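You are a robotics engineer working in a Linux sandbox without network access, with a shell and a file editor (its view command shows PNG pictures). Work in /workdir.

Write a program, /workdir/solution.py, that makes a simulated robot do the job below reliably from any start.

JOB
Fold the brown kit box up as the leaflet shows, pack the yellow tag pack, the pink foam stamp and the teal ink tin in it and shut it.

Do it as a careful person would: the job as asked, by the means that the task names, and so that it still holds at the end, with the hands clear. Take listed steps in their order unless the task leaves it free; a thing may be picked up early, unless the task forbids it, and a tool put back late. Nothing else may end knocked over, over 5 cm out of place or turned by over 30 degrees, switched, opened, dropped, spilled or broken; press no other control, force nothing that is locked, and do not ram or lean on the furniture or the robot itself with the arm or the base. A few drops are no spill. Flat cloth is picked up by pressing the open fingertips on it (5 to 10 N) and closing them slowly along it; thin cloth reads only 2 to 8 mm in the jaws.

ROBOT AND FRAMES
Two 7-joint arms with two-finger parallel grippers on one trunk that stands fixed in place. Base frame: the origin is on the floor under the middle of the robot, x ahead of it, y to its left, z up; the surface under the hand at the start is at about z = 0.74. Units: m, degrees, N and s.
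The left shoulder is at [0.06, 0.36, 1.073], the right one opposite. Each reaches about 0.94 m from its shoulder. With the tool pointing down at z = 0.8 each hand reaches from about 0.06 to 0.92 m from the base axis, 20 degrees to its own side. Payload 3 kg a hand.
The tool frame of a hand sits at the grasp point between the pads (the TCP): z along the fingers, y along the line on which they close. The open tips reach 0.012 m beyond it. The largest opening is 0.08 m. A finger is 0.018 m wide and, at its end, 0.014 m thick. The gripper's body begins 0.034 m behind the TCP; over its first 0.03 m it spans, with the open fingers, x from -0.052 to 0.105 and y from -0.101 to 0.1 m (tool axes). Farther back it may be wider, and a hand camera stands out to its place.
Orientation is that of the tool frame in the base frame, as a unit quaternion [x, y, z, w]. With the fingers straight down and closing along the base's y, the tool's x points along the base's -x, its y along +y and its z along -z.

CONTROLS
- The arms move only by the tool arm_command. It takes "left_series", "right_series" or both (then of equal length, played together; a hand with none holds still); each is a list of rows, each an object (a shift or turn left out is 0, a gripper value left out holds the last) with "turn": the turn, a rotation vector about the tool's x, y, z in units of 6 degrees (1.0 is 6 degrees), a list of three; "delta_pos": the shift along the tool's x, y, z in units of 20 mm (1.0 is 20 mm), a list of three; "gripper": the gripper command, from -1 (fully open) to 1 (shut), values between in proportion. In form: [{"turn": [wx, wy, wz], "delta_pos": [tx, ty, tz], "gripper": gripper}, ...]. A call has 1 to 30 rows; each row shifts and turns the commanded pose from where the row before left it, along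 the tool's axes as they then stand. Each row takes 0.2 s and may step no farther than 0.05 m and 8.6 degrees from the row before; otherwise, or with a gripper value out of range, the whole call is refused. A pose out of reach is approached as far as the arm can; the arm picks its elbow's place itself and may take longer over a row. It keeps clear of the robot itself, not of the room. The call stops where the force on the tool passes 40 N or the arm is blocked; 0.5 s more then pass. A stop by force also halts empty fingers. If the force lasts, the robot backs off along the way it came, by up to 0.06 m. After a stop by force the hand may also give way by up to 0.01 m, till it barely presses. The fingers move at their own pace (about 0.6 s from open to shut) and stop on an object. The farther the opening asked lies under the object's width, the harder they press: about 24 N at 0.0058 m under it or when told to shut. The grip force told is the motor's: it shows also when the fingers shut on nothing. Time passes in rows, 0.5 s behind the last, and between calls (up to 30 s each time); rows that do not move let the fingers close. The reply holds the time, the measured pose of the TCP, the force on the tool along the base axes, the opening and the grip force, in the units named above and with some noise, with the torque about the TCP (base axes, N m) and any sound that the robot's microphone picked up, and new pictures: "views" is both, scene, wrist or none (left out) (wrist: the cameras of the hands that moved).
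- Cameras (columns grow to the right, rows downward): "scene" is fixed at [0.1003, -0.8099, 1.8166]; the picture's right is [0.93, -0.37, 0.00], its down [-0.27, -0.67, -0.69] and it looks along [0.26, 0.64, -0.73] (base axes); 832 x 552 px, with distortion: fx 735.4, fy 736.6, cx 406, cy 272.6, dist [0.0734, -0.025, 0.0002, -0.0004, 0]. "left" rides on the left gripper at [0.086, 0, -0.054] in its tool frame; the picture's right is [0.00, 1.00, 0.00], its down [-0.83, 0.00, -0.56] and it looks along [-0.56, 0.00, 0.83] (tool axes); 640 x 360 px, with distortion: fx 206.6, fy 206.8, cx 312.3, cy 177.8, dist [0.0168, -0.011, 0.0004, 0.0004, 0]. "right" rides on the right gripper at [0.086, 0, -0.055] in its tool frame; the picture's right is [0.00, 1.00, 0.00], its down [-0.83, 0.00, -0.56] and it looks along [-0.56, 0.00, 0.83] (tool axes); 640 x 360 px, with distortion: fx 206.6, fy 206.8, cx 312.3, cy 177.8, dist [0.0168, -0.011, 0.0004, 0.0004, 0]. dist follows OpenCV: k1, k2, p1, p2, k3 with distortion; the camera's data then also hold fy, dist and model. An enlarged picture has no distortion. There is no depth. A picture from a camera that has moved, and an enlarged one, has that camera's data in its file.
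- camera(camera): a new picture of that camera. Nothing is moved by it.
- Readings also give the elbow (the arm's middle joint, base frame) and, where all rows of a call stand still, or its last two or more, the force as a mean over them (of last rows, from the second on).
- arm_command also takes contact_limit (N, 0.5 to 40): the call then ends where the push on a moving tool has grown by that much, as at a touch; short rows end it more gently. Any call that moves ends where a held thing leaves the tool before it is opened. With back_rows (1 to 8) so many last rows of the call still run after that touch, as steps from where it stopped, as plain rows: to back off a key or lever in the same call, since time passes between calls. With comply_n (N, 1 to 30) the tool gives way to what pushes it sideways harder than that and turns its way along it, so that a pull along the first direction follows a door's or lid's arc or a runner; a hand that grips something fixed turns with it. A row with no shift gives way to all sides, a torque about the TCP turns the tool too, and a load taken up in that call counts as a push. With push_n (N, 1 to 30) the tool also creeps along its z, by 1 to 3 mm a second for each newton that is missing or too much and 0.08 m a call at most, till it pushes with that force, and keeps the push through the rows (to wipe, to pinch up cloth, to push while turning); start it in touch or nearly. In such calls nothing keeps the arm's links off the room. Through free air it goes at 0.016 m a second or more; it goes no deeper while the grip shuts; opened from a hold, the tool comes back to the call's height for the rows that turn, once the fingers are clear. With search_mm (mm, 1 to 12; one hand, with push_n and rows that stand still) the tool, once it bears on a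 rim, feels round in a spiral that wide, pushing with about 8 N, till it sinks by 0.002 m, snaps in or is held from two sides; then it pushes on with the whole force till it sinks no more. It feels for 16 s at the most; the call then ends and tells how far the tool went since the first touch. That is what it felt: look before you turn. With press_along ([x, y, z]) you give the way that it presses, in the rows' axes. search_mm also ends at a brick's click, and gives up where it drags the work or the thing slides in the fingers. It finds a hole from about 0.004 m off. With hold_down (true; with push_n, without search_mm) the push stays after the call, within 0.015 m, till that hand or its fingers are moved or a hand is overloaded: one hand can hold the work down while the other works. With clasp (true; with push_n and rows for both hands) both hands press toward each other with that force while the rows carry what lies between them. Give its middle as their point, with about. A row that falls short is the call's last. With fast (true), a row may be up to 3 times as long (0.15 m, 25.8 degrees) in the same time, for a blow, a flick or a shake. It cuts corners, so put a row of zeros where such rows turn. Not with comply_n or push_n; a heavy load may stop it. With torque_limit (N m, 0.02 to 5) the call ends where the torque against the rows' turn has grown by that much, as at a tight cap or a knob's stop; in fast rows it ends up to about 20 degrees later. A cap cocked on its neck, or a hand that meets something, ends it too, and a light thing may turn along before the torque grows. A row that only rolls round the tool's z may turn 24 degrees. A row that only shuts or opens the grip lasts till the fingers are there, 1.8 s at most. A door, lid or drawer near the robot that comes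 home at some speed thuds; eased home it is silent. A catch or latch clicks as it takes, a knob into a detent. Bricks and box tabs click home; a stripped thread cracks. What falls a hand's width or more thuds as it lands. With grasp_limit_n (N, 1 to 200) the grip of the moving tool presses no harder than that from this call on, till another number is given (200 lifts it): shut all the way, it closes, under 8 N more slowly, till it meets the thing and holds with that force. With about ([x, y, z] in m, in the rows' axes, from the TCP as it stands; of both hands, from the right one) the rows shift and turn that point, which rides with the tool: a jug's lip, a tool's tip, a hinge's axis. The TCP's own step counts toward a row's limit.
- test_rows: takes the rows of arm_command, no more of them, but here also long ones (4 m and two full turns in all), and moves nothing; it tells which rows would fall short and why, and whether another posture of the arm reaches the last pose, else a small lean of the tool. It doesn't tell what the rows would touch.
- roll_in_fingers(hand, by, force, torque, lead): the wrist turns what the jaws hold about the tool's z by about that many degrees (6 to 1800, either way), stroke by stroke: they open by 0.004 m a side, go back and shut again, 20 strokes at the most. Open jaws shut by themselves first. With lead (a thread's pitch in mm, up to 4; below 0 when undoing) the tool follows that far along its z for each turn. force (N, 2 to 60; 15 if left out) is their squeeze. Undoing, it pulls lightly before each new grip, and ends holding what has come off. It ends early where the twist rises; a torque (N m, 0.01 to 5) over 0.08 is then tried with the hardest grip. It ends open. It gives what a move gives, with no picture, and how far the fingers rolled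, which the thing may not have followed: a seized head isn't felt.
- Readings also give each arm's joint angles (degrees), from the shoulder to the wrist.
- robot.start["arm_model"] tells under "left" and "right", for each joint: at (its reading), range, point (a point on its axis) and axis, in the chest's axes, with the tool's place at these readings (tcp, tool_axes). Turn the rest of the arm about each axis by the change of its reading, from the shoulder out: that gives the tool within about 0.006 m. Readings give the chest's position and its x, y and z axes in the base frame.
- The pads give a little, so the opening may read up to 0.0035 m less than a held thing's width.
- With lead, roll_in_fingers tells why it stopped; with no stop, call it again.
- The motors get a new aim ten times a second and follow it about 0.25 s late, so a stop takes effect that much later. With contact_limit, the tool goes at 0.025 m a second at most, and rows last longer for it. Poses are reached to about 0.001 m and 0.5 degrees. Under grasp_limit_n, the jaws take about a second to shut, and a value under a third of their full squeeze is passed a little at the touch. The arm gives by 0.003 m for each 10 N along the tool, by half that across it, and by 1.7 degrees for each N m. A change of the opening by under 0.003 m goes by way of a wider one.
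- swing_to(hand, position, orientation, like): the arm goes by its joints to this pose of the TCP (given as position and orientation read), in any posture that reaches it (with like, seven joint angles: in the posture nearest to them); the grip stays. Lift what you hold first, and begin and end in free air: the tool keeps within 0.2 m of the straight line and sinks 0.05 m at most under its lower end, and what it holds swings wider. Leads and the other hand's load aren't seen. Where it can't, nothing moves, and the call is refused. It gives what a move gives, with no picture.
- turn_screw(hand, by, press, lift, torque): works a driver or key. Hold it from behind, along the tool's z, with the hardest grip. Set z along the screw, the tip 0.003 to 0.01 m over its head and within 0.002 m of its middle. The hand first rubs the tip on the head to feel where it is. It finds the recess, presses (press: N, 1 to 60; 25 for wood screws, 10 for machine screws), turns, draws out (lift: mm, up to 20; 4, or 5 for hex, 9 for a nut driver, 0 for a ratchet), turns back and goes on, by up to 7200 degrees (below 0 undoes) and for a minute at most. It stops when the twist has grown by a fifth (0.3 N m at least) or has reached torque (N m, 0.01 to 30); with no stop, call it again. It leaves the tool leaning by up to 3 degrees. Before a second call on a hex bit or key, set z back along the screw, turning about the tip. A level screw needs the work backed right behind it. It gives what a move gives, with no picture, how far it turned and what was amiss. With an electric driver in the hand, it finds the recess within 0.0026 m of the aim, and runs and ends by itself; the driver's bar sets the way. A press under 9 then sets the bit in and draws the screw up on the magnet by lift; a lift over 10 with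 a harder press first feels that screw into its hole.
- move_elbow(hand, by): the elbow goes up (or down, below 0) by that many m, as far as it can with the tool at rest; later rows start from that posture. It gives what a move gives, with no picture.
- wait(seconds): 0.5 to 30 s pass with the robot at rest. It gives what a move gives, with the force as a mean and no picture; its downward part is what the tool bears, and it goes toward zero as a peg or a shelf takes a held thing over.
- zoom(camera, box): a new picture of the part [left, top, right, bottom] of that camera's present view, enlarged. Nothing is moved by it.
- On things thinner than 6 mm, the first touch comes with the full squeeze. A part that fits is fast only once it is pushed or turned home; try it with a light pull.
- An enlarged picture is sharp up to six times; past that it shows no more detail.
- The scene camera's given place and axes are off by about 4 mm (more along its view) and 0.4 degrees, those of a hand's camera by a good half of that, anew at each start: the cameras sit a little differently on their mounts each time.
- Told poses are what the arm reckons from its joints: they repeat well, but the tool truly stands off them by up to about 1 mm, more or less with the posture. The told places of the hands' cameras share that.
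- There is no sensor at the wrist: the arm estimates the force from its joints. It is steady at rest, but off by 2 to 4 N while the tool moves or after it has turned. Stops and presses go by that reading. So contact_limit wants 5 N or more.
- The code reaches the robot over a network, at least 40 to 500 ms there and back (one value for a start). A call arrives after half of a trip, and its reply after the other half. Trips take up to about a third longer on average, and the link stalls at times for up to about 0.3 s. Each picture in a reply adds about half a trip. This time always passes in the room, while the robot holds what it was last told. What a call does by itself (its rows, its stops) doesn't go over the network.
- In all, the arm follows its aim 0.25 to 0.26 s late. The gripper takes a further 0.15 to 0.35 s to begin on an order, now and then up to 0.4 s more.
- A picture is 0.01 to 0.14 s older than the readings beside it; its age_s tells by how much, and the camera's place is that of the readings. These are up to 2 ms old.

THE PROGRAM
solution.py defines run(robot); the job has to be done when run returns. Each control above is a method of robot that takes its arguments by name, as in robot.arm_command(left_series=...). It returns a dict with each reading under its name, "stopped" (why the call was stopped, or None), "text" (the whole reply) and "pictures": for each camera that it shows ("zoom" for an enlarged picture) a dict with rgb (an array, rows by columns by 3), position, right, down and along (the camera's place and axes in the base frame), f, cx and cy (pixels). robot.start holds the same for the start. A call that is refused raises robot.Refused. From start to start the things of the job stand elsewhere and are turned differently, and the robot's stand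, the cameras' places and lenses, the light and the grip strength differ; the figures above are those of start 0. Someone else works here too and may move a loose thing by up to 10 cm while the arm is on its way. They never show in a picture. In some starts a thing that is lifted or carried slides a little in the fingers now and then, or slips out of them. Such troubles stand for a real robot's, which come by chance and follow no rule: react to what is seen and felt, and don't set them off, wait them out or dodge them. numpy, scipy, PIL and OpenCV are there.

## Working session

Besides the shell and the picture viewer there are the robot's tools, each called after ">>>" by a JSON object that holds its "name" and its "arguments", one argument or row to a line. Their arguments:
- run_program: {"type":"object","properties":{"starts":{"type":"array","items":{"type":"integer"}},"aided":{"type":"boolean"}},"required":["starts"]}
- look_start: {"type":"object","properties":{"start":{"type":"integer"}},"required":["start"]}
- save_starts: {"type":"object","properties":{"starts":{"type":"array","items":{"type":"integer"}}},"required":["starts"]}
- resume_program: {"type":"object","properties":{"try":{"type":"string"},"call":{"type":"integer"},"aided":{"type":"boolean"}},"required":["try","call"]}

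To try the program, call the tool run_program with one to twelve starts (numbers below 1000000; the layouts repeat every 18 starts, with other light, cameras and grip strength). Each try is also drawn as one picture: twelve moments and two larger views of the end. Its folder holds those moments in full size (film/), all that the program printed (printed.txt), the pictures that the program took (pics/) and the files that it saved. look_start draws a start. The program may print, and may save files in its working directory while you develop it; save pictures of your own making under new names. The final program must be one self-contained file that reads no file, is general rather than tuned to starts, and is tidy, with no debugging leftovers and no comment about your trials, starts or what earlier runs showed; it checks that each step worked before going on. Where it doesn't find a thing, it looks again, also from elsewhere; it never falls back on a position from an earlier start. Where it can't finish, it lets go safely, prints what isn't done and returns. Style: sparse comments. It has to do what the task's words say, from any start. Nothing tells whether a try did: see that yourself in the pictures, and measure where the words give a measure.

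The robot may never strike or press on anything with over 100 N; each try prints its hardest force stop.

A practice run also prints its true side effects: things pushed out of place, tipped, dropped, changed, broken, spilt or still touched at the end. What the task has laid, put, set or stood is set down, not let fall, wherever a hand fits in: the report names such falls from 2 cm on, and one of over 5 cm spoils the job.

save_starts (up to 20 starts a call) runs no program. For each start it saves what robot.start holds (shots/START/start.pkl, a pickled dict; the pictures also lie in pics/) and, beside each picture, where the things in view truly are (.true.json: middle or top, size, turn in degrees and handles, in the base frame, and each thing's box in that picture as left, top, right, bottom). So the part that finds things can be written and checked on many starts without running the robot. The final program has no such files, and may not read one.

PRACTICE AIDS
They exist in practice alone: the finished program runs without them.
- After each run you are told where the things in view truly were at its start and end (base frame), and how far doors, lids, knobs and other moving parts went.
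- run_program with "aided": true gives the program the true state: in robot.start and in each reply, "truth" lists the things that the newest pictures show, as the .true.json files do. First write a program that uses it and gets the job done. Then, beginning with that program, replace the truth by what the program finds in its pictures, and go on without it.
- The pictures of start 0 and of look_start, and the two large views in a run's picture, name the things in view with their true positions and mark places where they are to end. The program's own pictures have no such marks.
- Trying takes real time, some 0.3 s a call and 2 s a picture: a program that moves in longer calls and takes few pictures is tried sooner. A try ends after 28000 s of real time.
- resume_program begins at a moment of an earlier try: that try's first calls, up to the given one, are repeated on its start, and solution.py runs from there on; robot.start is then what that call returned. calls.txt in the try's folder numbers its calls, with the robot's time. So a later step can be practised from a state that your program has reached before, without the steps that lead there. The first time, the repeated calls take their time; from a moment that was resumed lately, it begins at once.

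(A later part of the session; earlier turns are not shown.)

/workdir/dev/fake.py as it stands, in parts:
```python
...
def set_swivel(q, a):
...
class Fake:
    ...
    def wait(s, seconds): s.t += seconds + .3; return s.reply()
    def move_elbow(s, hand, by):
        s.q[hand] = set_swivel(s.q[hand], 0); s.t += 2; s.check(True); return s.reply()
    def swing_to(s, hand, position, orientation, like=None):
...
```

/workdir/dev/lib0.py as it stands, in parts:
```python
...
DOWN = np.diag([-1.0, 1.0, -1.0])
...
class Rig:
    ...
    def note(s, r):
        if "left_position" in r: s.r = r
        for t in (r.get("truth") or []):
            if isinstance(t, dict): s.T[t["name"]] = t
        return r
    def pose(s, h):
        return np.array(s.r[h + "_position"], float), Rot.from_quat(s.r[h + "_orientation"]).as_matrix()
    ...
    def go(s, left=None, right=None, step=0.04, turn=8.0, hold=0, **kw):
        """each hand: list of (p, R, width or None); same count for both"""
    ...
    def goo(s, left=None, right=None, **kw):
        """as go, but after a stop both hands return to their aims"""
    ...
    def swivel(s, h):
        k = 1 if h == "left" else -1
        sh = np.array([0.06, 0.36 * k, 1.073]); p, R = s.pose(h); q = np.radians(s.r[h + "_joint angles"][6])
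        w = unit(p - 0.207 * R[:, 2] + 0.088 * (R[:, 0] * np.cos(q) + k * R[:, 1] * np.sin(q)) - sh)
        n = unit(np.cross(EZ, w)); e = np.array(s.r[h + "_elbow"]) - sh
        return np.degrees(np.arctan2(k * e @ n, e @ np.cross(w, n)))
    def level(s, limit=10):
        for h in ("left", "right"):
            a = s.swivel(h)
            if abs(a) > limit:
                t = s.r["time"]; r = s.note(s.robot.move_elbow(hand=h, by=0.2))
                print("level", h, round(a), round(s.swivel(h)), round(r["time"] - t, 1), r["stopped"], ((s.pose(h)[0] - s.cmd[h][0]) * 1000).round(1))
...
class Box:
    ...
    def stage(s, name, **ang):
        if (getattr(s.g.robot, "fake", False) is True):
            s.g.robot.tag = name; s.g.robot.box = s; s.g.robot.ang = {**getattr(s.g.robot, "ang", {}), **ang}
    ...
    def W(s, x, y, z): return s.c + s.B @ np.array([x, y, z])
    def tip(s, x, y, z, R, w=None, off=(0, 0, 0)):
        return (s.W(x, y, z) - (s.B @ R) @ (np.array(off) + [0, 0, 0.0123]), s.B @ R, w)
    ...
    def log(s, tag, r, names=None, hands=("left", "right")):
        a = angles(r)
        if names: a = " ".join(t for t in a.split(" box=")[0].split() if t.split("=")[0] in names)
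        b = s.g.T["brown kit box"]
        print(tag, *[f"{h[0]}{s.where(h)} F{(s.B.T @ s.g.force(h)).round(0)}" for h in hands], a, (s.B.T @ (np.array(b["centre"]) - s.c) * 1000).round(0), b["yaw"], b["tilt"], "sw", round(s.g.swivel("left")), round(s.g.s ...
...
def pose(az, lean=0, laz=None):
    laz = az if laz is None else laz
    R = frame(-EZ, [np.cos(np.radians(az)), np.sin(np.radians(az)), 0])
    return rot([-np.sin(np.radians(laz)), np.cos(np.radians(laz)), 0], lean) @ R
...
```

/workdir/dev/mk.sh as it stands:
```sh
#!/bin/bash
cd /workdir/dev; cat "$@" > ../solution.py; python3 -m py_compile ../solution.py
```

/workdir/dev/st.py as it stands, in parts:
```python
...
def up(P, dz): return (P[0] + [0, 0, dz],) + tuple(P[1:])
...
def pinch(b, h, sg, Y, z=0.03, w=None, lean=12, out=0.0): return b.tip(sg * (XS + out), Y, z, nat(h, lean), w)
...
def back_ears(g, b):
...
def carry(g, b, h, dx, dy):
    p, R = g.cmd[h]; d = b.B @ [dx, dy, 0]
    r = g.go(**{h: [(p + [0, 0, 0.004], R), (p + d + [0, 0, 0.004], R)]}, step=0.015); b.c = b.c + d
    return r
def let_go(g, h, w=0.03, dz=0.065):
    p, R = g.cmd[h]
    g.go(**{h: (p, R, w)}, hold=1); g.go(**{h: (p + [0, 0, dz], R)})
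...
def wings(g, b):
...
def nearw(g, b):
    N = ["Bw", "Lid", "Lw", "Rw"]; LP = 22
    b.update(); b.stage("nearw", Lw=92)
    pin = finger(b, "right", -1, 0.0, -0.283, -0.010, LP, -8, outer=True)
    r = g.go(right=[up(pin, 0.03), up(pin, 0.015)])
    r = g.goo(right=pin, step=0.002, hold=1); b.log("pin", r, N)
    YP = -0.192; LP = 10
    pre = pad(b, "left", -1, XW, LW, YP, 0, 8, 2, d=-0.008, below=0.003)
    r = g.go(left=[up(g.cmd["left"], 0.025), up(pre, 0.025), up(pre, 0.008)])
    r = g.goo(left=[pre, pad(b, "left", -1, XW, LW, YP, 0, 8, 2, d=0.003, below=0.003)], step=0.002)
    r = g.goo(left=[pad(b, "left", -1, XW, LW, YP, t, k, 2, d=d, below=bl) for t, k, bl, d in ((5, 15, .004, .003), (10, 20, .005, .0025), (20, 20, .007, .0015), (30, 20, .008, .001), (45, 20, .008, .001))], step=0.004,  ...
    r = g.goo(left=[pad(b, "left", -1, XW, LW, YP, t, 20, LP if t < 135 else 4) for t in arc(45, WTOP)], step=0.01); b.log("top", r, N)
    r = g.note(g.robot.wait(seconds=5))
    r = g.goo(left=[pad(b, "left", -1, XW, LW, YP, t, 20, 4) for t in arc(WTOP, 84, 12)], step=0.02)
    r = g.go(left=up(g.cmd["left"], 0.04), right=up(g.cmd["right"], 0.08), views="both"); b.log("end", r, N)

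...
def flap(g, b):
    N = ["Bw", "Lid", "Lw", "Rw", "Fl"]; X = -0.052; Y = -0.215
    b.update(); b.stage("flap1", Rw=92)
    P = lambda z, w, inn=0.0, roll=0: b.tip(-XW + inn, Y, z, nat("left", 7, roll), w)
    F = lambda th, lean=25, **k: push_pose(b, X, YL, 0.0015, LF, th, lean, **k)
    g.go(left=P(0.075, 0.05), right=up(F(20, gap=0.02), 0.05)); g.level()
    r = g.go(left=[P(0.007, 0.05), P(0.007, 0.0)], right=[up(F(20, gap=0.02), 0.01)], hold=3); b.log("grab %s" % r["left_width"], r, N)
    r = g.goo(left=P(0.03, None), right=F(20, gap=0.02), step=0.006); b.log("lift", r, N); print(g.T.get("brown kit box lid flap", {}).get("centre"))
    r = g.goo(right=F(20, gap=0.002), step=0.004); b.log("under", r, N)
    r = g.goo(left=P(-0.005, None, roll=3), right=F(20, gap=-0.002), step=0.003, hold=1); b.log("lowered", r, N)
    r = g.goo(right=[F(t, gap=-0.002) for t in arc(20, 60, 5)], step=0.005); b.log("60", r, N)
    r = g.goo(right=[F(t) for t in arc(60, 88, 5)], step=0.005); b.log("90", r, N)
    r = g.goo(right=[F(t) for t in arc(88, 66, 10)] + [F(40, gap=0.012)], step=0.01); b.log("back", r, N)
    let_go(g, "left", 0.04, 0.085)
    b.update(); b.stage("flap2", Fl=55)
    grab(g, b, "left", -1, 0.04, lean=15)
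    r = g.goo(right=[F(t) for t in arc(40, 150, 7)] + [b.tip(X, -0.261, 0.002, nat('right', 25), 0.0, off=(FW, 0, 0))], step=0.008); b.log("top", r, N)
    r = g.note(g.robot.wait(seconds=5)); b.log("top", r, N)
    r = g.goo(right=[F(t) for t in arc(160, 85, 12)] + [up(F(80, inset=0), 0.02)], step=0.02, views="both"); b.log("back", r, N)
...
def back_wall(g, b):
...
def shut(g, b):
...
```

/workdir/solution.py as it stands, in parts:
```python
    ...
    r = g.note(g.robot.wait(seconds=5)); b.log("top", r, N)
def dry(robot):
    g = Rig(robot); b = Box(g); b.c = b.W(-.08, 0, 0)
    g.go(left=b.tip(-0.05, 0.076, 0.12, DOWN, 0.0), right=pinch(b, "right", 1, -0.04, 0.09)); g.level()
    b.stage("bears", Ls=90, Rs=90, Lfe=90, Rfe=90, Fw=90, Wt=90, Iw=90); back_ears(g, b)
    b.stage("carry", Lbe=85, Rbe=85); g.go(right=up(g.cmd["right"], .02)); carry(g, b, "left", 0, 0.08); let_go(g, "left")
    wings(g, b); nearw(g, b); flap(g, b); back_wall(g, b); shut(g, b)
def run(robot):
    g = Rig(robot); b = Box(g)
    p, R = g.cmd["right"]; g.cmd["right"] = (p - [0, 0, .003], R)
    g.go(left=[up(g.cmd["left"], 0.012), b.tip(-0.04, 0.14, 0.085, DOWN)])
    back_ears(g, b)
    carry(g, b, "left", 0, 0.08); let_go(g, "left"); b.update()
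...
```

```bash
cd /workdir/dev; python arm.py; cat > m.py <<'E'
def run(robot):
    g = Rig(robot); b = Box(g)
    print(g.r["left_joint angles"], g.r["right_joint angles"], g.r["left_width"], g.r["right_width"]); print(g.r["text"][-400:])
E
./mk.sh lib0.py st.py m.py; tail -3 ../runs/039_start3/calls.txt; sed -n 1,58p arm.py
```

```text
[ 0.57234804 -0.2867965   0.95802211] [0.5718, -0.2872, 0.9574] [ 0.16092741 -0.33923486  1.38291082] [0.1611, -0.3391, 1.383] [[ 0.06 -1.   -0.  ]
 [-1.   -0.06 -0.  ]
 [ 0.    0.   -1.  ]] [[ 0.06 -1.   -0.  ]
 [-1.   -0.06 -0.  ]
 [ 0.    0.   -1.  ]]
(array([0.54631821, 0.21344294, 0.95832697]), array([[-5.18519882e-02,  9.98651430e-01,  2.58717170e-03],
       [ 9.98654303e-01,  5.18492550e-02,  1.11264012e-03],
       [ 9.76996722e-04,  2.64138275e-03, -9.99996034e-01]])) [0.5457, 0.2127, 0.9582] [[-0.05  1.    0.  ]
 [ 1.    0.05  0.  ]
 [ 0.    0.   -1.  ]]
limit [(15, 'body', 'body'), (20, 'l6', 'l5b')] 1 1 1
free [(0, 'body', 'cam'), (3, 'l5b', 'l6')] 2 3 0
limit [(0, 'body', 'block'), (0, 'body', 'body')] 2 2 1
free [(37, 'l6', 'l5b'), (46, 'block', 'cam')] 1 2 0
limit [(0, 'body', 'block'), (6, 'body', 'body')] 0 3 2
free [(71, 'body', 'body'), (78, 'body', 'l5b')] 3 2 0
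limit [(0, 'body', 'block'), (11, 'block', 'body')] 27 26 0
free [(37, 'cam', 'body'), (47, 'l5b', 'body')] 0 3 0
free [(32, 'body', 'body'), (36, 'body', 'block')] 1 2 0
free [(11, 'l6', 'l5b'), (33, 'body', 'cam')] 1 2 0
limit [(14, 'body', 'l5b'), (23, 'cam', 'body')] 1 3 1
limit [(0, 'body', 'cam'), (14, 'body', 'stalk')] 2 1 1
limit [(0, 'body', 'body'), (66, 'body', 'l7')] 25 25 0
free [(1, 'body', 'body'), (16, 'body', 'cam')] 3 0 0
limit [(0, 'block', 'body'), (0, 'body', 'block')] 15 14 0
limit [(22, 'l6', 'l5b'), (24, 'l7', 'l5b')] 1 1 2
limit [(0, 'block', 'body'), (14, 'body', 'body')] 29 30 0
limit [(0, 'body', 'body'), (24, 'body', 'l7')] 2 4 1
limit [(0, 'block', 'body'), (0, 'body', 'body')] 2 1 0
limit [(0, 'body', 'body'), (62, 'body', 'g1')] 32 30 0
limit [(0, 'body', 'body'), (28, 'body', 'l7')] 1 2 0
limit [(8, 'body', 'cam'), (26, 'body', 'stalk')] 3 2 2
free [(0, 'body', 'body'), (80, 'f1', 'body')] 2 2 0
limit [(0, 'body', 'body'), (0, 'l6', 'l6')] 4 2 1
limit [(0, 'block', 'body'), (0, 'body', 'body')] 33 34 1
free [(2, 'l5b', 'l7'), (5, 'l5b', 'l6')] 1 2 0
limit [(60, '', '')] 2 2 0
limit [(60, '', '')] 2 1 0
limit [(60, '', '')] 2 1 0
limit [(0, 'body', 'body'), (8, 'l6', 'l5b')] 3 1 1
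limit [(0, 'body', 'body'), (34, 'body', 'l7')] 1 4 0
free [(1, 'l5b', 'l7'), (12, 'l5b', 'l6')] 1 3 0
limit [(60, '', '')] 3 2 0
limit [(5, 'block', 'body'), (11, 'l7', 'body')] 1 1 1
limit [(0, 'block', 'body'), (0, 'body', 'body')] 3 3 0
free [(74, 'l5b', 'l7'), (75, 'l5b', 'l6')] 3 3 0
limit [(0, 'block', 'body'), (10, 'l5b', 'l5b')] 3 2 0
free [(36, 'body', 'body'), (43, 'block', 'cam')] 3 4 0
limit [(0, 'body', 'body'), (45, 'g1', 'body')] 0 1 0
free [(31, 'l6', 'l5b'), (44, 'l7', 'body')] 1 2 0
109 253.8 s arm_command
110 256.8 s arm_command
111 258.4 s arm_command
"""offline Franka model (left arm mirrored in y)"""
import numpy as np
from scipy.spatial.transform import Rotation as Rot
from scipy.spatial import ConvexHull
from scipy.optimize import least_squares
SH = np.array([0.06, -0.36, 1.073]); M = np.diag([1., -1, 1])
def rz(a): c, s = np.cos(a), np.sin(a); return np.array([[c, -s, 0], [s, c, 0], [0, 0, 1]])
def rx(a): c, s = np.cos(a), np.sin(a); return np.array([[1, 0, 0], [0, c, -s], [0, s, c]])
DH = [(0, 0, 0), (0, 0, -90), (0, .316, 90), (.0825, 0, 90), (-.0825, .384, -90), (0, 0, 90), (.088, 0, 90)]
LO = np.array([-164, -99, -164, 6, -164, -33, -209.]); HI = np.array([164, 99, 164, 174, 164, 179, 119.])
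def fk(q):
    """right arm; q readings in degrees -> list of (p,R) for links 1..7 and the tool"""
    t = np.radians([q[0], q[1], q[2], -q[3], q[4], 180 - q[5] + 0, q[6]])
    t[5] = np.radians(180 - q[5])
    p, R, out = SH.copy(), np.eye(3), []
    for (a, d, al), th in zip(DH, t):
        p = p + R[:, 0] * a; R = R @ rx(np.radians(al)); p = p + R[:, 2] * d; R = R @ rz(th); out.append((p, R))
    out.append((p + R[:, 2] * 0.207, R @ rz(np.pi)))
    return out
def mir(p, R): return M @ p, M @ R @ M
def ik(h, p, R, q0=None, swivel=0.0):
    if h == "left": p, R = mir(p, R)
    az = np.degrees(np.arctan2(p[1] - SH[1], p[0] - SH[0]))
    hd = (np.degrees(np.arctan2(R[1, 0], R[0, 0])) - 180 + 60) % 360 - 60
    q0 = np.array([az, 20, 0, 115, 0, 45, np.clip(az - hd, -205, 115)]) if q0 is None else q0
    def f(q):
        F = fk(q); w = F[4][0] - SH; n = np.cross([0, 0, 1], w); n /= np.linalg.norm(n)
        return np.r_[(F[7][0] - p) * 5, Rot.from_matrix(F[7][1].T @ R).as_rotvec(), ((F[3][0] - SH) @ n + swivel) * 2, 1e-4 * np.radians(q[2])]
    s = least_squares(f, np.clip(q0, LO + .1, HI - .1), bounds=(LO, HI))
    return s.x, np.abs(s.fun[:6]).max()

def jac(F):
    sg = np.array([1, 1, 1, -1, 1, -1, 1.])
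    return np.array([np.r_[np.cross(F[i][1][:, 2], F[7][0] - F[i][0]), F[i][1][:, 2]] * sg[i] for i in range(7)]).T
def follow(h, q, p, R, W=np.ones(7), step=0.02, turn=4):
    """differential IK along the straight way to (p, R)"""
    if h == "left": p, R = mir(p, R)
    q = np.array(q, float); p0, R0 = fk(q)[7]; rv = Rot.from_matrix(R0.T @ R).as_rotvec()
    n = max(1, int(np.ceil(max(np.linalg.norm(p - p0) / step, np.degrees(np.linalg.norm(rv)) / turn))))
    for i in range(1, n + 1):
        pi, Ri = p0 + (p - p0) * i / n, R0 @ Rot.from_rotvec(rv * i / n).as_matrix()
        for _ in range(6):
            F = fk(q); e = np.r_[pi - F[7][0], Rot.from_matrix(Ri @ F[7][1].T).as_rotvec()]
            if np.abs(e).max() < 2e-4: break
            J = jac(F) * W; free = np.ones(7)
            for _ in range(3):
                Jf = J * free; dq = np.degrees(W * free * (Jf.T @ np.linalg.solve(Jf @ Jf.T + 1e-5 * np.eye(6), e)))
                bad = (q + dq > HI) | (q + dq < LO)
                if not bad.any(): break
                free[bad] = 0
            q = np.clip(q + dq, LO, HI)
    return q, np.abs(e).max()
def cyl(a, b, r, n=12):
    a, b = np.array(a, float), np.array(b, float); z = (b - a) / np.linalg.norm(b - a)
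    x = np.cross(z, [0.3, 0.5, 0.81]); x /= np.linalg.norm(x); y = np.cross(z, x)
    c = np.array([r * (np.cos(t) * x + np.sin(t) * y) for t in np.arange(n) * 2 * np.pi / n])
    return np.r_[a + c, b + c]
def box(x, y, z): return np.array([[i, j, k] for i in x for j in y for k in z], float)
```

```bash
cd /workdir/dev; python - <<'E'
s = open('lib0.py').read()
s = s.replace("    def level(s, limit=10):", """    def elbow(s, h, deg):
        k = 1 if h == "left" else -1; a = s.swivel(h)
        if abs(a - deg) < 5: return
        if (getattr(s.robot, "fake", False) is True): return s.note(s.robot.move_elbow(hand=h, by=0, deg=deg))
        t = s.r["time"]; r = s.note(s.robot.move_elbow(hand=h, by=float(0.27 * (np.cos(np.radians(deg)) - np.cos(np.radians(a))))))
        print("elbow", h, round(a), round(s.swivel(h)), round(r["time"] - t, 1), r["stopped"], ((s.pose(h)[0] - s.cmd[h][0]) * 1000).round(1))
    def level(s, limit=10):""")
open('lib0.py', 'w').write(s)
s = open('fake.py').read()
s = s.replace("def move_elbow(s, hand, by):\n        s.q[hand] = set_swivel(s.q[hand], 0)", "def move_elbow(s, hand, by, deg=0):\n        s.q[hand] = set_swivel(s.q[hand], deg)")
open('fake.py', 'w').write(s)
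s = open('st.py').read()
s = s.replace("""    r = g.go(right=[up(pin, 0.03), up(pin, 0.015)])
    r = g.goo(right=pin, step=0.002, hold=1); b.log("pin", r, N)
    YP""", """    r = g.go(right=[up(pin, 0.03)]); g.elbow("right", 30); g.go(right=up(pin, 0.015))
    r = g.goo(right=pin, step=0.002, hold=1); b.log("pin", r, N)
    YP""")
s = s.replace("g.go(left=P(0.075, 0.05), right=up(F(20, gap=0.02), 0.05)); g.level()", "g.go(left=P(0.075, 0.05), right=up(F(20, gap=0.02), 0.05))")
open('st.py', 'w').write(s)
s = open('m.py').read()
s = '''def dry(robot):
    g = Rig(robot); b = Box(g); b.c = b.W(-.08, 0, 0)
    g.go(left=b.tip(-0.05, 0.076, 0.12, DOWN, 0.0), right=pinch(b, "right", 1, -0.04, 0.09)); g.level()
    b.stage("bears", Ls=90, Rs=90, Lfe=90, Rfe=90, Fw=90, Wt=90, Iw=90); back_ears(g, b)
    b.stage("carry", Lbe=85, Rbe=85); g.go(right=up(g.cmd["right"], .02)); carry(g, b, "left", 0, 0.08); let_go(g, "left")
    wings(g, b); nearw(g, b); flap(g, b); back_wall(g, b); shut(g, b)
def run(robot):
    g = Rig(robot); b = Box(g)
    p, R = g.cmd["left"]; g.cmd["left"] = (p - [0, 0, .007], R)
    nearw(g, b); flap(g, b); back_wall(g, b); shut(g, b)
'''
open('m.py', 'w').write(s)
E
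./mk.sh lib0.py st.py m.py; python fake.py 3 | tail -18 | head -4; sed -n 103,108p ../runs/039_start3/calls.txt
```

```text
nearw    swl=5@3 swr=30@3 arm=21:l7-l5b@3 hand=28:block-body@3 boxl=7:cam-Rs@3 boxr=11:body-Lw@3 zl=28:body@3 zr=9:cam@3
flap1    swl=11@3 swr=33@3 arm=31:l7-block@3 hand=20:block-block@3 boxl=0:body-Rw@3 zr=9:cam@3
flap2    swl=12@3 swr=32@3 boxl=9:body-Wt@3 boxr=2:body-Rw@3 zr=11:cam@3
backwall swl=18@3 swr=2@3 wall=80@3 boxl=7:body-Wt@3 boxr=13:body-Fl@3 zr=13:cam@3
103 237.6 s arm_command
104 243.1 s wait
105 245.3 s arm_command
106 247.0 s arm_command
107 249.3 s arm_command
108 251.3 s arm_command
```

>>> {"name": "resume_program", "arguments": {
  "try": "039_start3",
  "call": 105,
  "aided": true
}}

```text
start 3: the program ran to its end; ended at 372 s after 55 calls; force stops 0; side effects: none; picture: runs/040_start3/film.png
truly, at the start (base frame, m): brown kit box middle [0.609, -0.034, 0.747], turned -177.0 degrees; yellow tag pack middle [0.66, 0.283, 0.755], turned 99.0 degrees; brown kit box inside top [0.609, -0.035, 0.749], turned -177.0 degrees; pink foam stamp middle [0.553, 0.217, 0.756], turned -99.0 degrees; teal ink tin middle [0.542, 0.294, 0.756], turned -83.0 degrees; brown kit box right side middle [0.491, -0.039, 0.747], turned to 0.0 degrees (shut 90.0, open 0.0); brown kit box right front ear middle [0.486, 0.068, 0.747], turned to -0.0 degrees (shut 90.0, open 0.0); brown kit box right back ear middle [0.496, -0.147, 0.747], turned to 0.0 degrees (shut 90.0, open 0.0); brown kit box inner wall middle [0.601, 0.134, 0.747], turned to -0.0 degrees (shut 90.0, open 0.0); brown kit box wall top middle [0.602, 0.104, 0.747], turned to -0.0 degrees (shut 90.0, open 0.0); brown kit box front wall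 middle [0.604, 0.074, 0.747], turned to -0.0 degrees (shut 90.0, open 0.0); brown kit box back wall middle [0.614, -0.142, 0.747], turned to -0.0 degrees (shut 90.0, open 0.0); brown kit box right lid wing middle [0.512, -0.253, 0.747], turned to 0.0 degrees (shut 90.0, open 0.0); brown kit box left front ear middle [0.722, 0.079, 0.747], turned to -0.0 degrees (shut 90.0, open 0.0); brown kit box lid middle [0.619, -0.245, 0.747], turned to 0.0 degrees (shut 90.0, open 0.0); black work board middle [0.7, -0.051, 0.743], turned -87.0 degrees
truly, at the end (base frame, m): brown kit box middle [0.537, 0.059, 0.747], turned -178.0 degrees; yellow tag pack middle [0.66, 0.283, 0.755], turned 99.0 degrees; pink foam stamp middle [0.554, 0.217, 0.756], turned -99.0 degrees; teal ink tin middle [0.543, 0.294, 0.756], turned -83.0 degrees; brown kit box lid flap middle [0.539, 0.001, 0.927], turned to 100.8 degrees (shut 90.0, open 0.0); brown kit box wall top middle [0.535, 0.138, 0.801], turned to 90.3 degrees (shut 90.0, open 0.0); brown kit box front wall middle [0.535, 0.141, 0.774], turned to 89.5 degrees (shut 90.0, open 0.0); brown kit box inner wall middle [0.535, 0.134, 0.774], turned to 88.9 degrees (shut 90.0, open 0.0); brown kit box right lid wing middle [0.454, -0.02, 0.861], turned to 93.2 degrees (shut 90.0, open 0.0); brown kit box lid middle [0.54, -0.038, 0.862], turned to 54.2 degrees (shut 90.0, open 0.0); brown kit box left lid wing middle [0.625, -0.015, 0.861], turned to 95.0 degrees (shut 90.0, open 0.0); brown kit box right side middle [0.446, 0.056, 0.774], turned to 90.2 degrees (shut 90.0, open 0.0); brown kit box right back ear middle [0.477, -0.021, 0.774], turned to 89.3 degrees (shut 90.0, open 0.0); brown kit box left side middle [0.629,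 0.062, 0.774], turned to 89.9 degrees (shut 90.0, open 0.0); brown kit box back wall middle [0.54, -0.04, 0.768], turned to 49.9 degrees (shut 90.0, open 0.0); black work board middle [0.701, -0.051, 0.743], turned -87.0 degrees
truly, parts that move: brown kit box right side turns from 90 (shut) to 0 (open) degrees: 0 at the start, 0 to 90.4 on the way, 90.2 at the end; brown kit box right front ear turns from 90 (shut) to 0 (open) degrees: -0 at the start, -0 to 90.4 on the way, 89.6 at the end; brown kit box right back ear turns from 90 (shut) to 0 (open) degrees: 0 at the start, -11.5 to 161.2 on the way, 89.3 at the end; brown kit box inner wall turns from 90 (shut) to 0 (open) degrees: -0 at the start, -0 to 89.3 on the way, 88.9 at the end; brown kit box wall top turns from 90 (shut) to 0 (open) degrees: -0 at the start, -0 to 90.4 on the way, 90.3 at the end; brown kit box front wall turns from 90 (shut) to 0 (open) degrees: -0 at the start, -0 to 90.5 on the way, 89.5 at the end; brown kit box back wall turns from 90 (shut) to 0 (open) degrees: -0 at the start, -1.8 to 90.5 on the way, 49.9 at the end; brown kit box right lid wing turns from 90 (shut) to 0 (open) degrees: 0 at the start, -9.3 to 165.5 on the way, 93.2 at the end
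8 l[-91.1  39.3  30.1] F[-1. -2. 12.] r[-49.7 -65.3 191.8] F[-1.  1.  1.] Lbe=90 Rbe=93 Bw=89 Lid=12 Lw=95 Rw=93 Fl=101 [ 1. -0.  2.] -177.0 0 sw 12 5
top l[-90.9  39.3  30.1] F[-2. -1. 13.] r[-49.6 -65.3 191.8] F[0. 1. 1.] Lbe=90 Rbe=93 Bw=90 Lid=10 Lw=95 Rw=93 Fl=101 [ 1. -0.  2.] -177.0 0 sw 12 5
back l[-90.9  39.3  30. ] F[-5.  1. 18.] r[ -49.7 -268.1   90.3] F[-1.  1.  3.] Rbe=93 Bw=40 Lid=2 Lw=95 Rw=93 Fl=101 [ 1. -0.  2.] -177.0 0 sw 12 7
SHORT left 6 1
SHORT left 7 2
held l[ 0.8 69.4 59.1] F[-5. -2. 24.] r[ -50.1 -267.5   90.5] F[-0.  1.  1.] Rbe=93 Bw=40 Lid=2 Lw=95 Rw=93 Fl=101 [0. 0. 1.] -177.0 0 sw 17 7
up l[ 1.  69.4 59.1] F[-4. -2. 23.] r[-19.5 -92.4 190.1] F[-3.  2.  1.] Rbe=93 Bw=84 Lid=6 Lw=95 Rw=93 Fl=101 [ 1. -0.  2.] -177.0 0 sw 17 6
40 l[ 1.2 69.9 59.1] F[-4. -2. 22.] r[-18.6  -5.  159.4] F[0. 0. 1.] Bw=90 Lid=38 Lw=95 Rw=93 Fl=101 [ 1. -0.  2.] -177.0 1 sw 17 10
free l[ -0.5 189.5 103.5] F[-3. -1. -0.] r[-18.5  -4.2 159.1] F[-0.  0.  2.] Bw=90 Lid=36 Lw=95 Rw=93 Fl=101 [1. 6. 1.] -178.0 0 sw 12 10
55 l[ -0.2 189.4 103.5] F[-2. -0. -0.] r[-18.8  20.8 133.9] F[-0.  0.  1.] Bw=90 Lid=50 Lw=95 Rw=93 Fl=101 [-0. 16.  1.] -178.0 0 sw 12 11
65 l[ -0.2 189.4 103.4] F[-2. -1.  0.] r[-19.   33.  112.7] F[-1.  2.  1.] Bw=90 Lid=61 Lw=95 Rw=93 Fl=101 [-1. 17.  1.] -178.0 0 sw 12 11
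75 l[ -0.3 189.4 103.4] F[-2. -0.  0.] r[-19.2  41.3  92.4] F[-1.  2.  0.] Bw=90 Lid=71 Lw=95 Rw=93 Fl=101 [-1. 17.  1.] -178.0 0 sw 12 11
85 l[ -0.3 189.4 103.5] F[-2. -0.  0.] r[-19.2  45.1  70.5] F[-2.  2.  1.] Bw=90 Lid=82 Lw=95 Rw=93 Fl=101 [-1. 17.  1.] -178.0 0 sw 12 11
90 l[ -0.3 189.4 103.4] F[-2.  0.  0.] r[-19.2  45.5  58.5] F[-1.  2.  1.] Bw=90 Lid=89 Lw=95 Rw=93 Fl=101 [-1. 17.  1.] -178.0 0 sw 12 12
93 l[ -0.3 189.4 103.5] F[-2.  0.  1.] r[-19.1  45.9  52.4] F[-2.  2.  3.] Bw=90 Lid=92 Lw=95 Rw=93 Fl=101 [-1. 17.  1.] -178.0 0 sw 12 12
top l[ -0.3 189.4 103.5] F[-2.  0.  1.] r[-18.9  45.9  52.4] F[-2.  2.  3.] Bw=90 Lid=92 Lw=95 Rw=93 Fl=101 [-1. 17.  1.] -178.0 0 sw 12 12
: [[1.0, 0.0, 0.0001], [0.0, 1.0, 0.0], [-0.0001, 0.0, 1.0]]
up l[ -0.2 189.4 103.4] F[-2. -0.  1.] r[-18.6  46.   71.2] F[-0.  2. -0.] Bw=89 Lid=84 Lw=95 Rw=93 Fl=101 [-0. 18.  1.] -178.0 0 sw 12 11
up l[ -0.1 189.4 103.3] F[-2. -1.  1.] r[-18.9  45.6 191.2] F[-1.  1.  2.] Rbe=89 Bw=50 Lid=54 Lw=95 Rw=93 Fl=101 [-1. 19.  1.] -178.0 0 sw 12 9
top l[ -0.2 189.4 103.4] F[-1. -1.  1.] r[-19.   45.8 191.2] F[-1.  1.  1.] Rbe=89 Bw=50 Lid=54 Lw=95 Rw=93 Fl=101 [-1. 19.  1.] -178.0 0 sw 12 9
```

```bash
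cd /workdir/dev; tail -6 ../runs/040_start3/calls.txt; head -22 ../runs/040_start3/printed.txt | cut -c1-190; cat > m.py <<'E'
import lib0 as _l
E
cat > m.py <<'E'
def run(robot):
    global DEC
    DEC = 1
    g = Rig(robot); b = Box(g); N = ["Bw", "Lid", "Lw", "Rw", "Fl"]
    p, R = g.cmd["right"]
    r = g.go(right=(p - [0, 0, .008], R), step=0.002, hold=3); b.log("press", r, N, ("right",))
    for i in range(3): r = g.note(robot.wait(seconds=30)); b.log("hold", r, N, ("right",))
    r = g.go(right=(p + [0, 0, .14], R), step=0.02, views="scene"); b.log("up", r, N, ("right",))
    r = g.note(robot.wait(seconds=10)); b.log("rest", r, N, ("right",))
E
./mk.sh lib0.py st.py m.py
```

```text
155 356.7 s arm_command
156 357.7 s arm_command
157 363.2 s wait
158 364.8 s arm_command
159 365.9 s arm_command
160 371.5 s wait
elbow right 14 25 1.6 None [-0.3 -0.1 -0.1]
pin l[ -78.1 -179.1    3.9] F[-3. -1. 17.] r[  52.9 -275.4   10.3] F[-3.  4. 27.] Bw=-0 Lid=0 Lw=95 Rw=0 [ 1. -0.  1.] -178.0 0 sw 3 26
45 l[ -81.6 -197.4   35.9] F[-8.  1. -0.] r[  54.4 -276.    10.3] F[-1.  3. 26.] Bw=-0 Lid=-0 Lw=95 Rw=37 [ 4. -0.  2.] -178.0 0 sw -5 26
top l[ -16.  -198.7   25.1] F[-1. -1.  6.] r[  54.8 -276.1   10.3] F[ 1.  2. 25.] Bw=-0 Lid=-0 Lw=95 Rw=164 [ 5. -0.  1.] -179.0 0 sw -4 26
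end l[ -53.  -197.2   86.5] F[-1. -3.  1.] r[  53.1 -275.6   80.5] F[-1.  2.  0.] Bw=-0 Lid=0 Lw=95 Rw=97 [ 5. -1.  1.] -179.0 0 sw -3 25
grab 0.0025 l[ -87.7 -212.7    4.5] F[-2. -1.  2.] r[ -52.5 -355.7   20.7] F[-0.  2.  1.] Bw=-0 Lid=0 Lw=95 Rw=91 Fl=1 [-1.  0.  2.] -179.0 0 sw 9 28
lift l[ -86.7 -212.2   27.6] F[-2. -3.  0.] r[ -51.5 -355.9   11.3] F[0. 2. 1.] Bw=-0 Lid=-0 Lw=95 Rw=84 Fl=1 [-1.  0. 13.] -179.0 7 sw 9 28
[0.539, -0.269, 0.76]
under l[ -86.7 -212.2   27.5] F[-2. -3.  0.] r[ -51.9 -339.4    5.5] F[-1.  1. -0.] Bw=0 Lid=-0 Lw=95 Rw=84 Fl=1 [-1.  0. 13.] -179.0 7 sw 9 28
lowered l[ -86.5 -212.5    4.4] F[-7.  6. 26.] r[ -51.5 -338.1    4. ] F[ 1. -5. -1.] Bw=-0 Lid=0 Lw=95 Rw=94 Fl=13 [0. 0. 2.] -179.0 0 sw 11 28
60 l[ -86.  -212.7    4.4] F[-6.  5. 25.] r[ -51.4 -318.    28.7] F[-1. -1. -1.] Bw=-0 Lid=0 Lw=95 Rw=94 Fl=58 [0. 0. 2.] -179.0 0 sw 11 28
90 l[ -86.1 -212.9    4.1] F[-4.  4. 24.] r[ -51.7 -300.4   34.5] F[ 0. -1.  0.] Bw=-0 Lid=0 Lw=95 Rw=94 Fl=85 [0. 0. 2.] -179.0 0 sw 11 28
back l[ -85.9 -213.3    4.1] F[-4.  3. 24.] r[ -52.1 -338.6   27.7] F[-1.  2.  1.] Bw=-0 Lid=0 Lw=95 Rw=94 Fl=41 [0. 0. 2.] -179.0 0 sw 11 28
SHORT left 11 6
SHORT left 14 3
level right 28 12 1.8 None [ 0.1 -1.   0.1]
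grab 0.0025 l[-91.6  39.3  30.2] F[-4. -2. 14.] r[ -69.1 -337.9   26.9] F[-1.  1.  0.] Ls=90 Rs=90 [0. 0. 1.] -177.0 0 sw 12 12
top l[-91.4  39.5  30.1] F[-1. -1.  8.] r[ -51.5 -258.9    9.4] F[-2. -7.  9.] Bw=0 Lid=-0 Lw=95 Rw=93 Fl=172 [ 1. -0.  2.] -176.0 0 sw 12 16
top l[-91.3  39.9  30.3] F[-1.  0. 10.] r[ -50.8 -258.2    9.2] F[-1. -6.  9.] Bw=0 Lid=-0 Lw=95 Rw=93 Fl=172 [1. 1. 2.] -176.0 0 sw 12 16
back l[-91.6  39.4  30.2] F[-3. -3. 13.] r[ -52.2 -306.    65.3] F[-0.  2. -0.] Bw=0 Lid=-0 Lw=95 Rw=93 Fl=101 [0. 0. 2.] -177.0 0 sw 12 9
lift l[-92.2  40.2  49.6] F[-1. -3. -1.] r[ -50.6 -309.8   10.7] F[-1.  3.  2.] Lbe=89 Rbe=93 Bw=-2 Lid=-1 Lw=95 Rw=93 Fl=101 [-0. -2. 25.] -177.0 6 sw 18 14
[0.554, -0.242, 0.814]
```

```bash
cd /workdir; ls; ls dev; ls runs | tail -5; wc -l dev/*.py solution.py
```

```text
__pycache__
dev
pics
runs
shots
solution.py
start0
arm.py
e1.py
e10.py
e11.py
e12.py
e13.py
e14.py
e15.py
e2.py
e3.py
e4.py
e5.py
e6.py
e7.py
e8.py
e9.py
fake.py
lib0.py
m.py
mk.sh
plan.py
rect.py
sheet.py
st.py
t.py
t2.py
036_start3
037_start3
038_start3
039_start3
040_start3
   107 dev/arm.py
    18 dev/e1.py
    34 dev/e10.py
    40 dev/e11.py
    33 dev/e12.py
    30 dev/e13.py
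    25 dev/e14.py
    28 dev/e15.py
    26 dev/e2.py
    21 dev/e3.py
    17 dev/e4.py
    22 dev/e5.py
    14 dev/e6.py
    37 dev/e7.py
    12 dev/e8.py
    25 dev/e9.py
   101 dev/fake.py
   153 dev/lib0.py
     9 dev/m.py
    65 dev/plan.py
    30 dev/rect.py
    14 dev/sheet.py
   232 dev/st.py
    23 dev/t.py
    12 dev/t2.py
   394 solution.py
  1522 total
```

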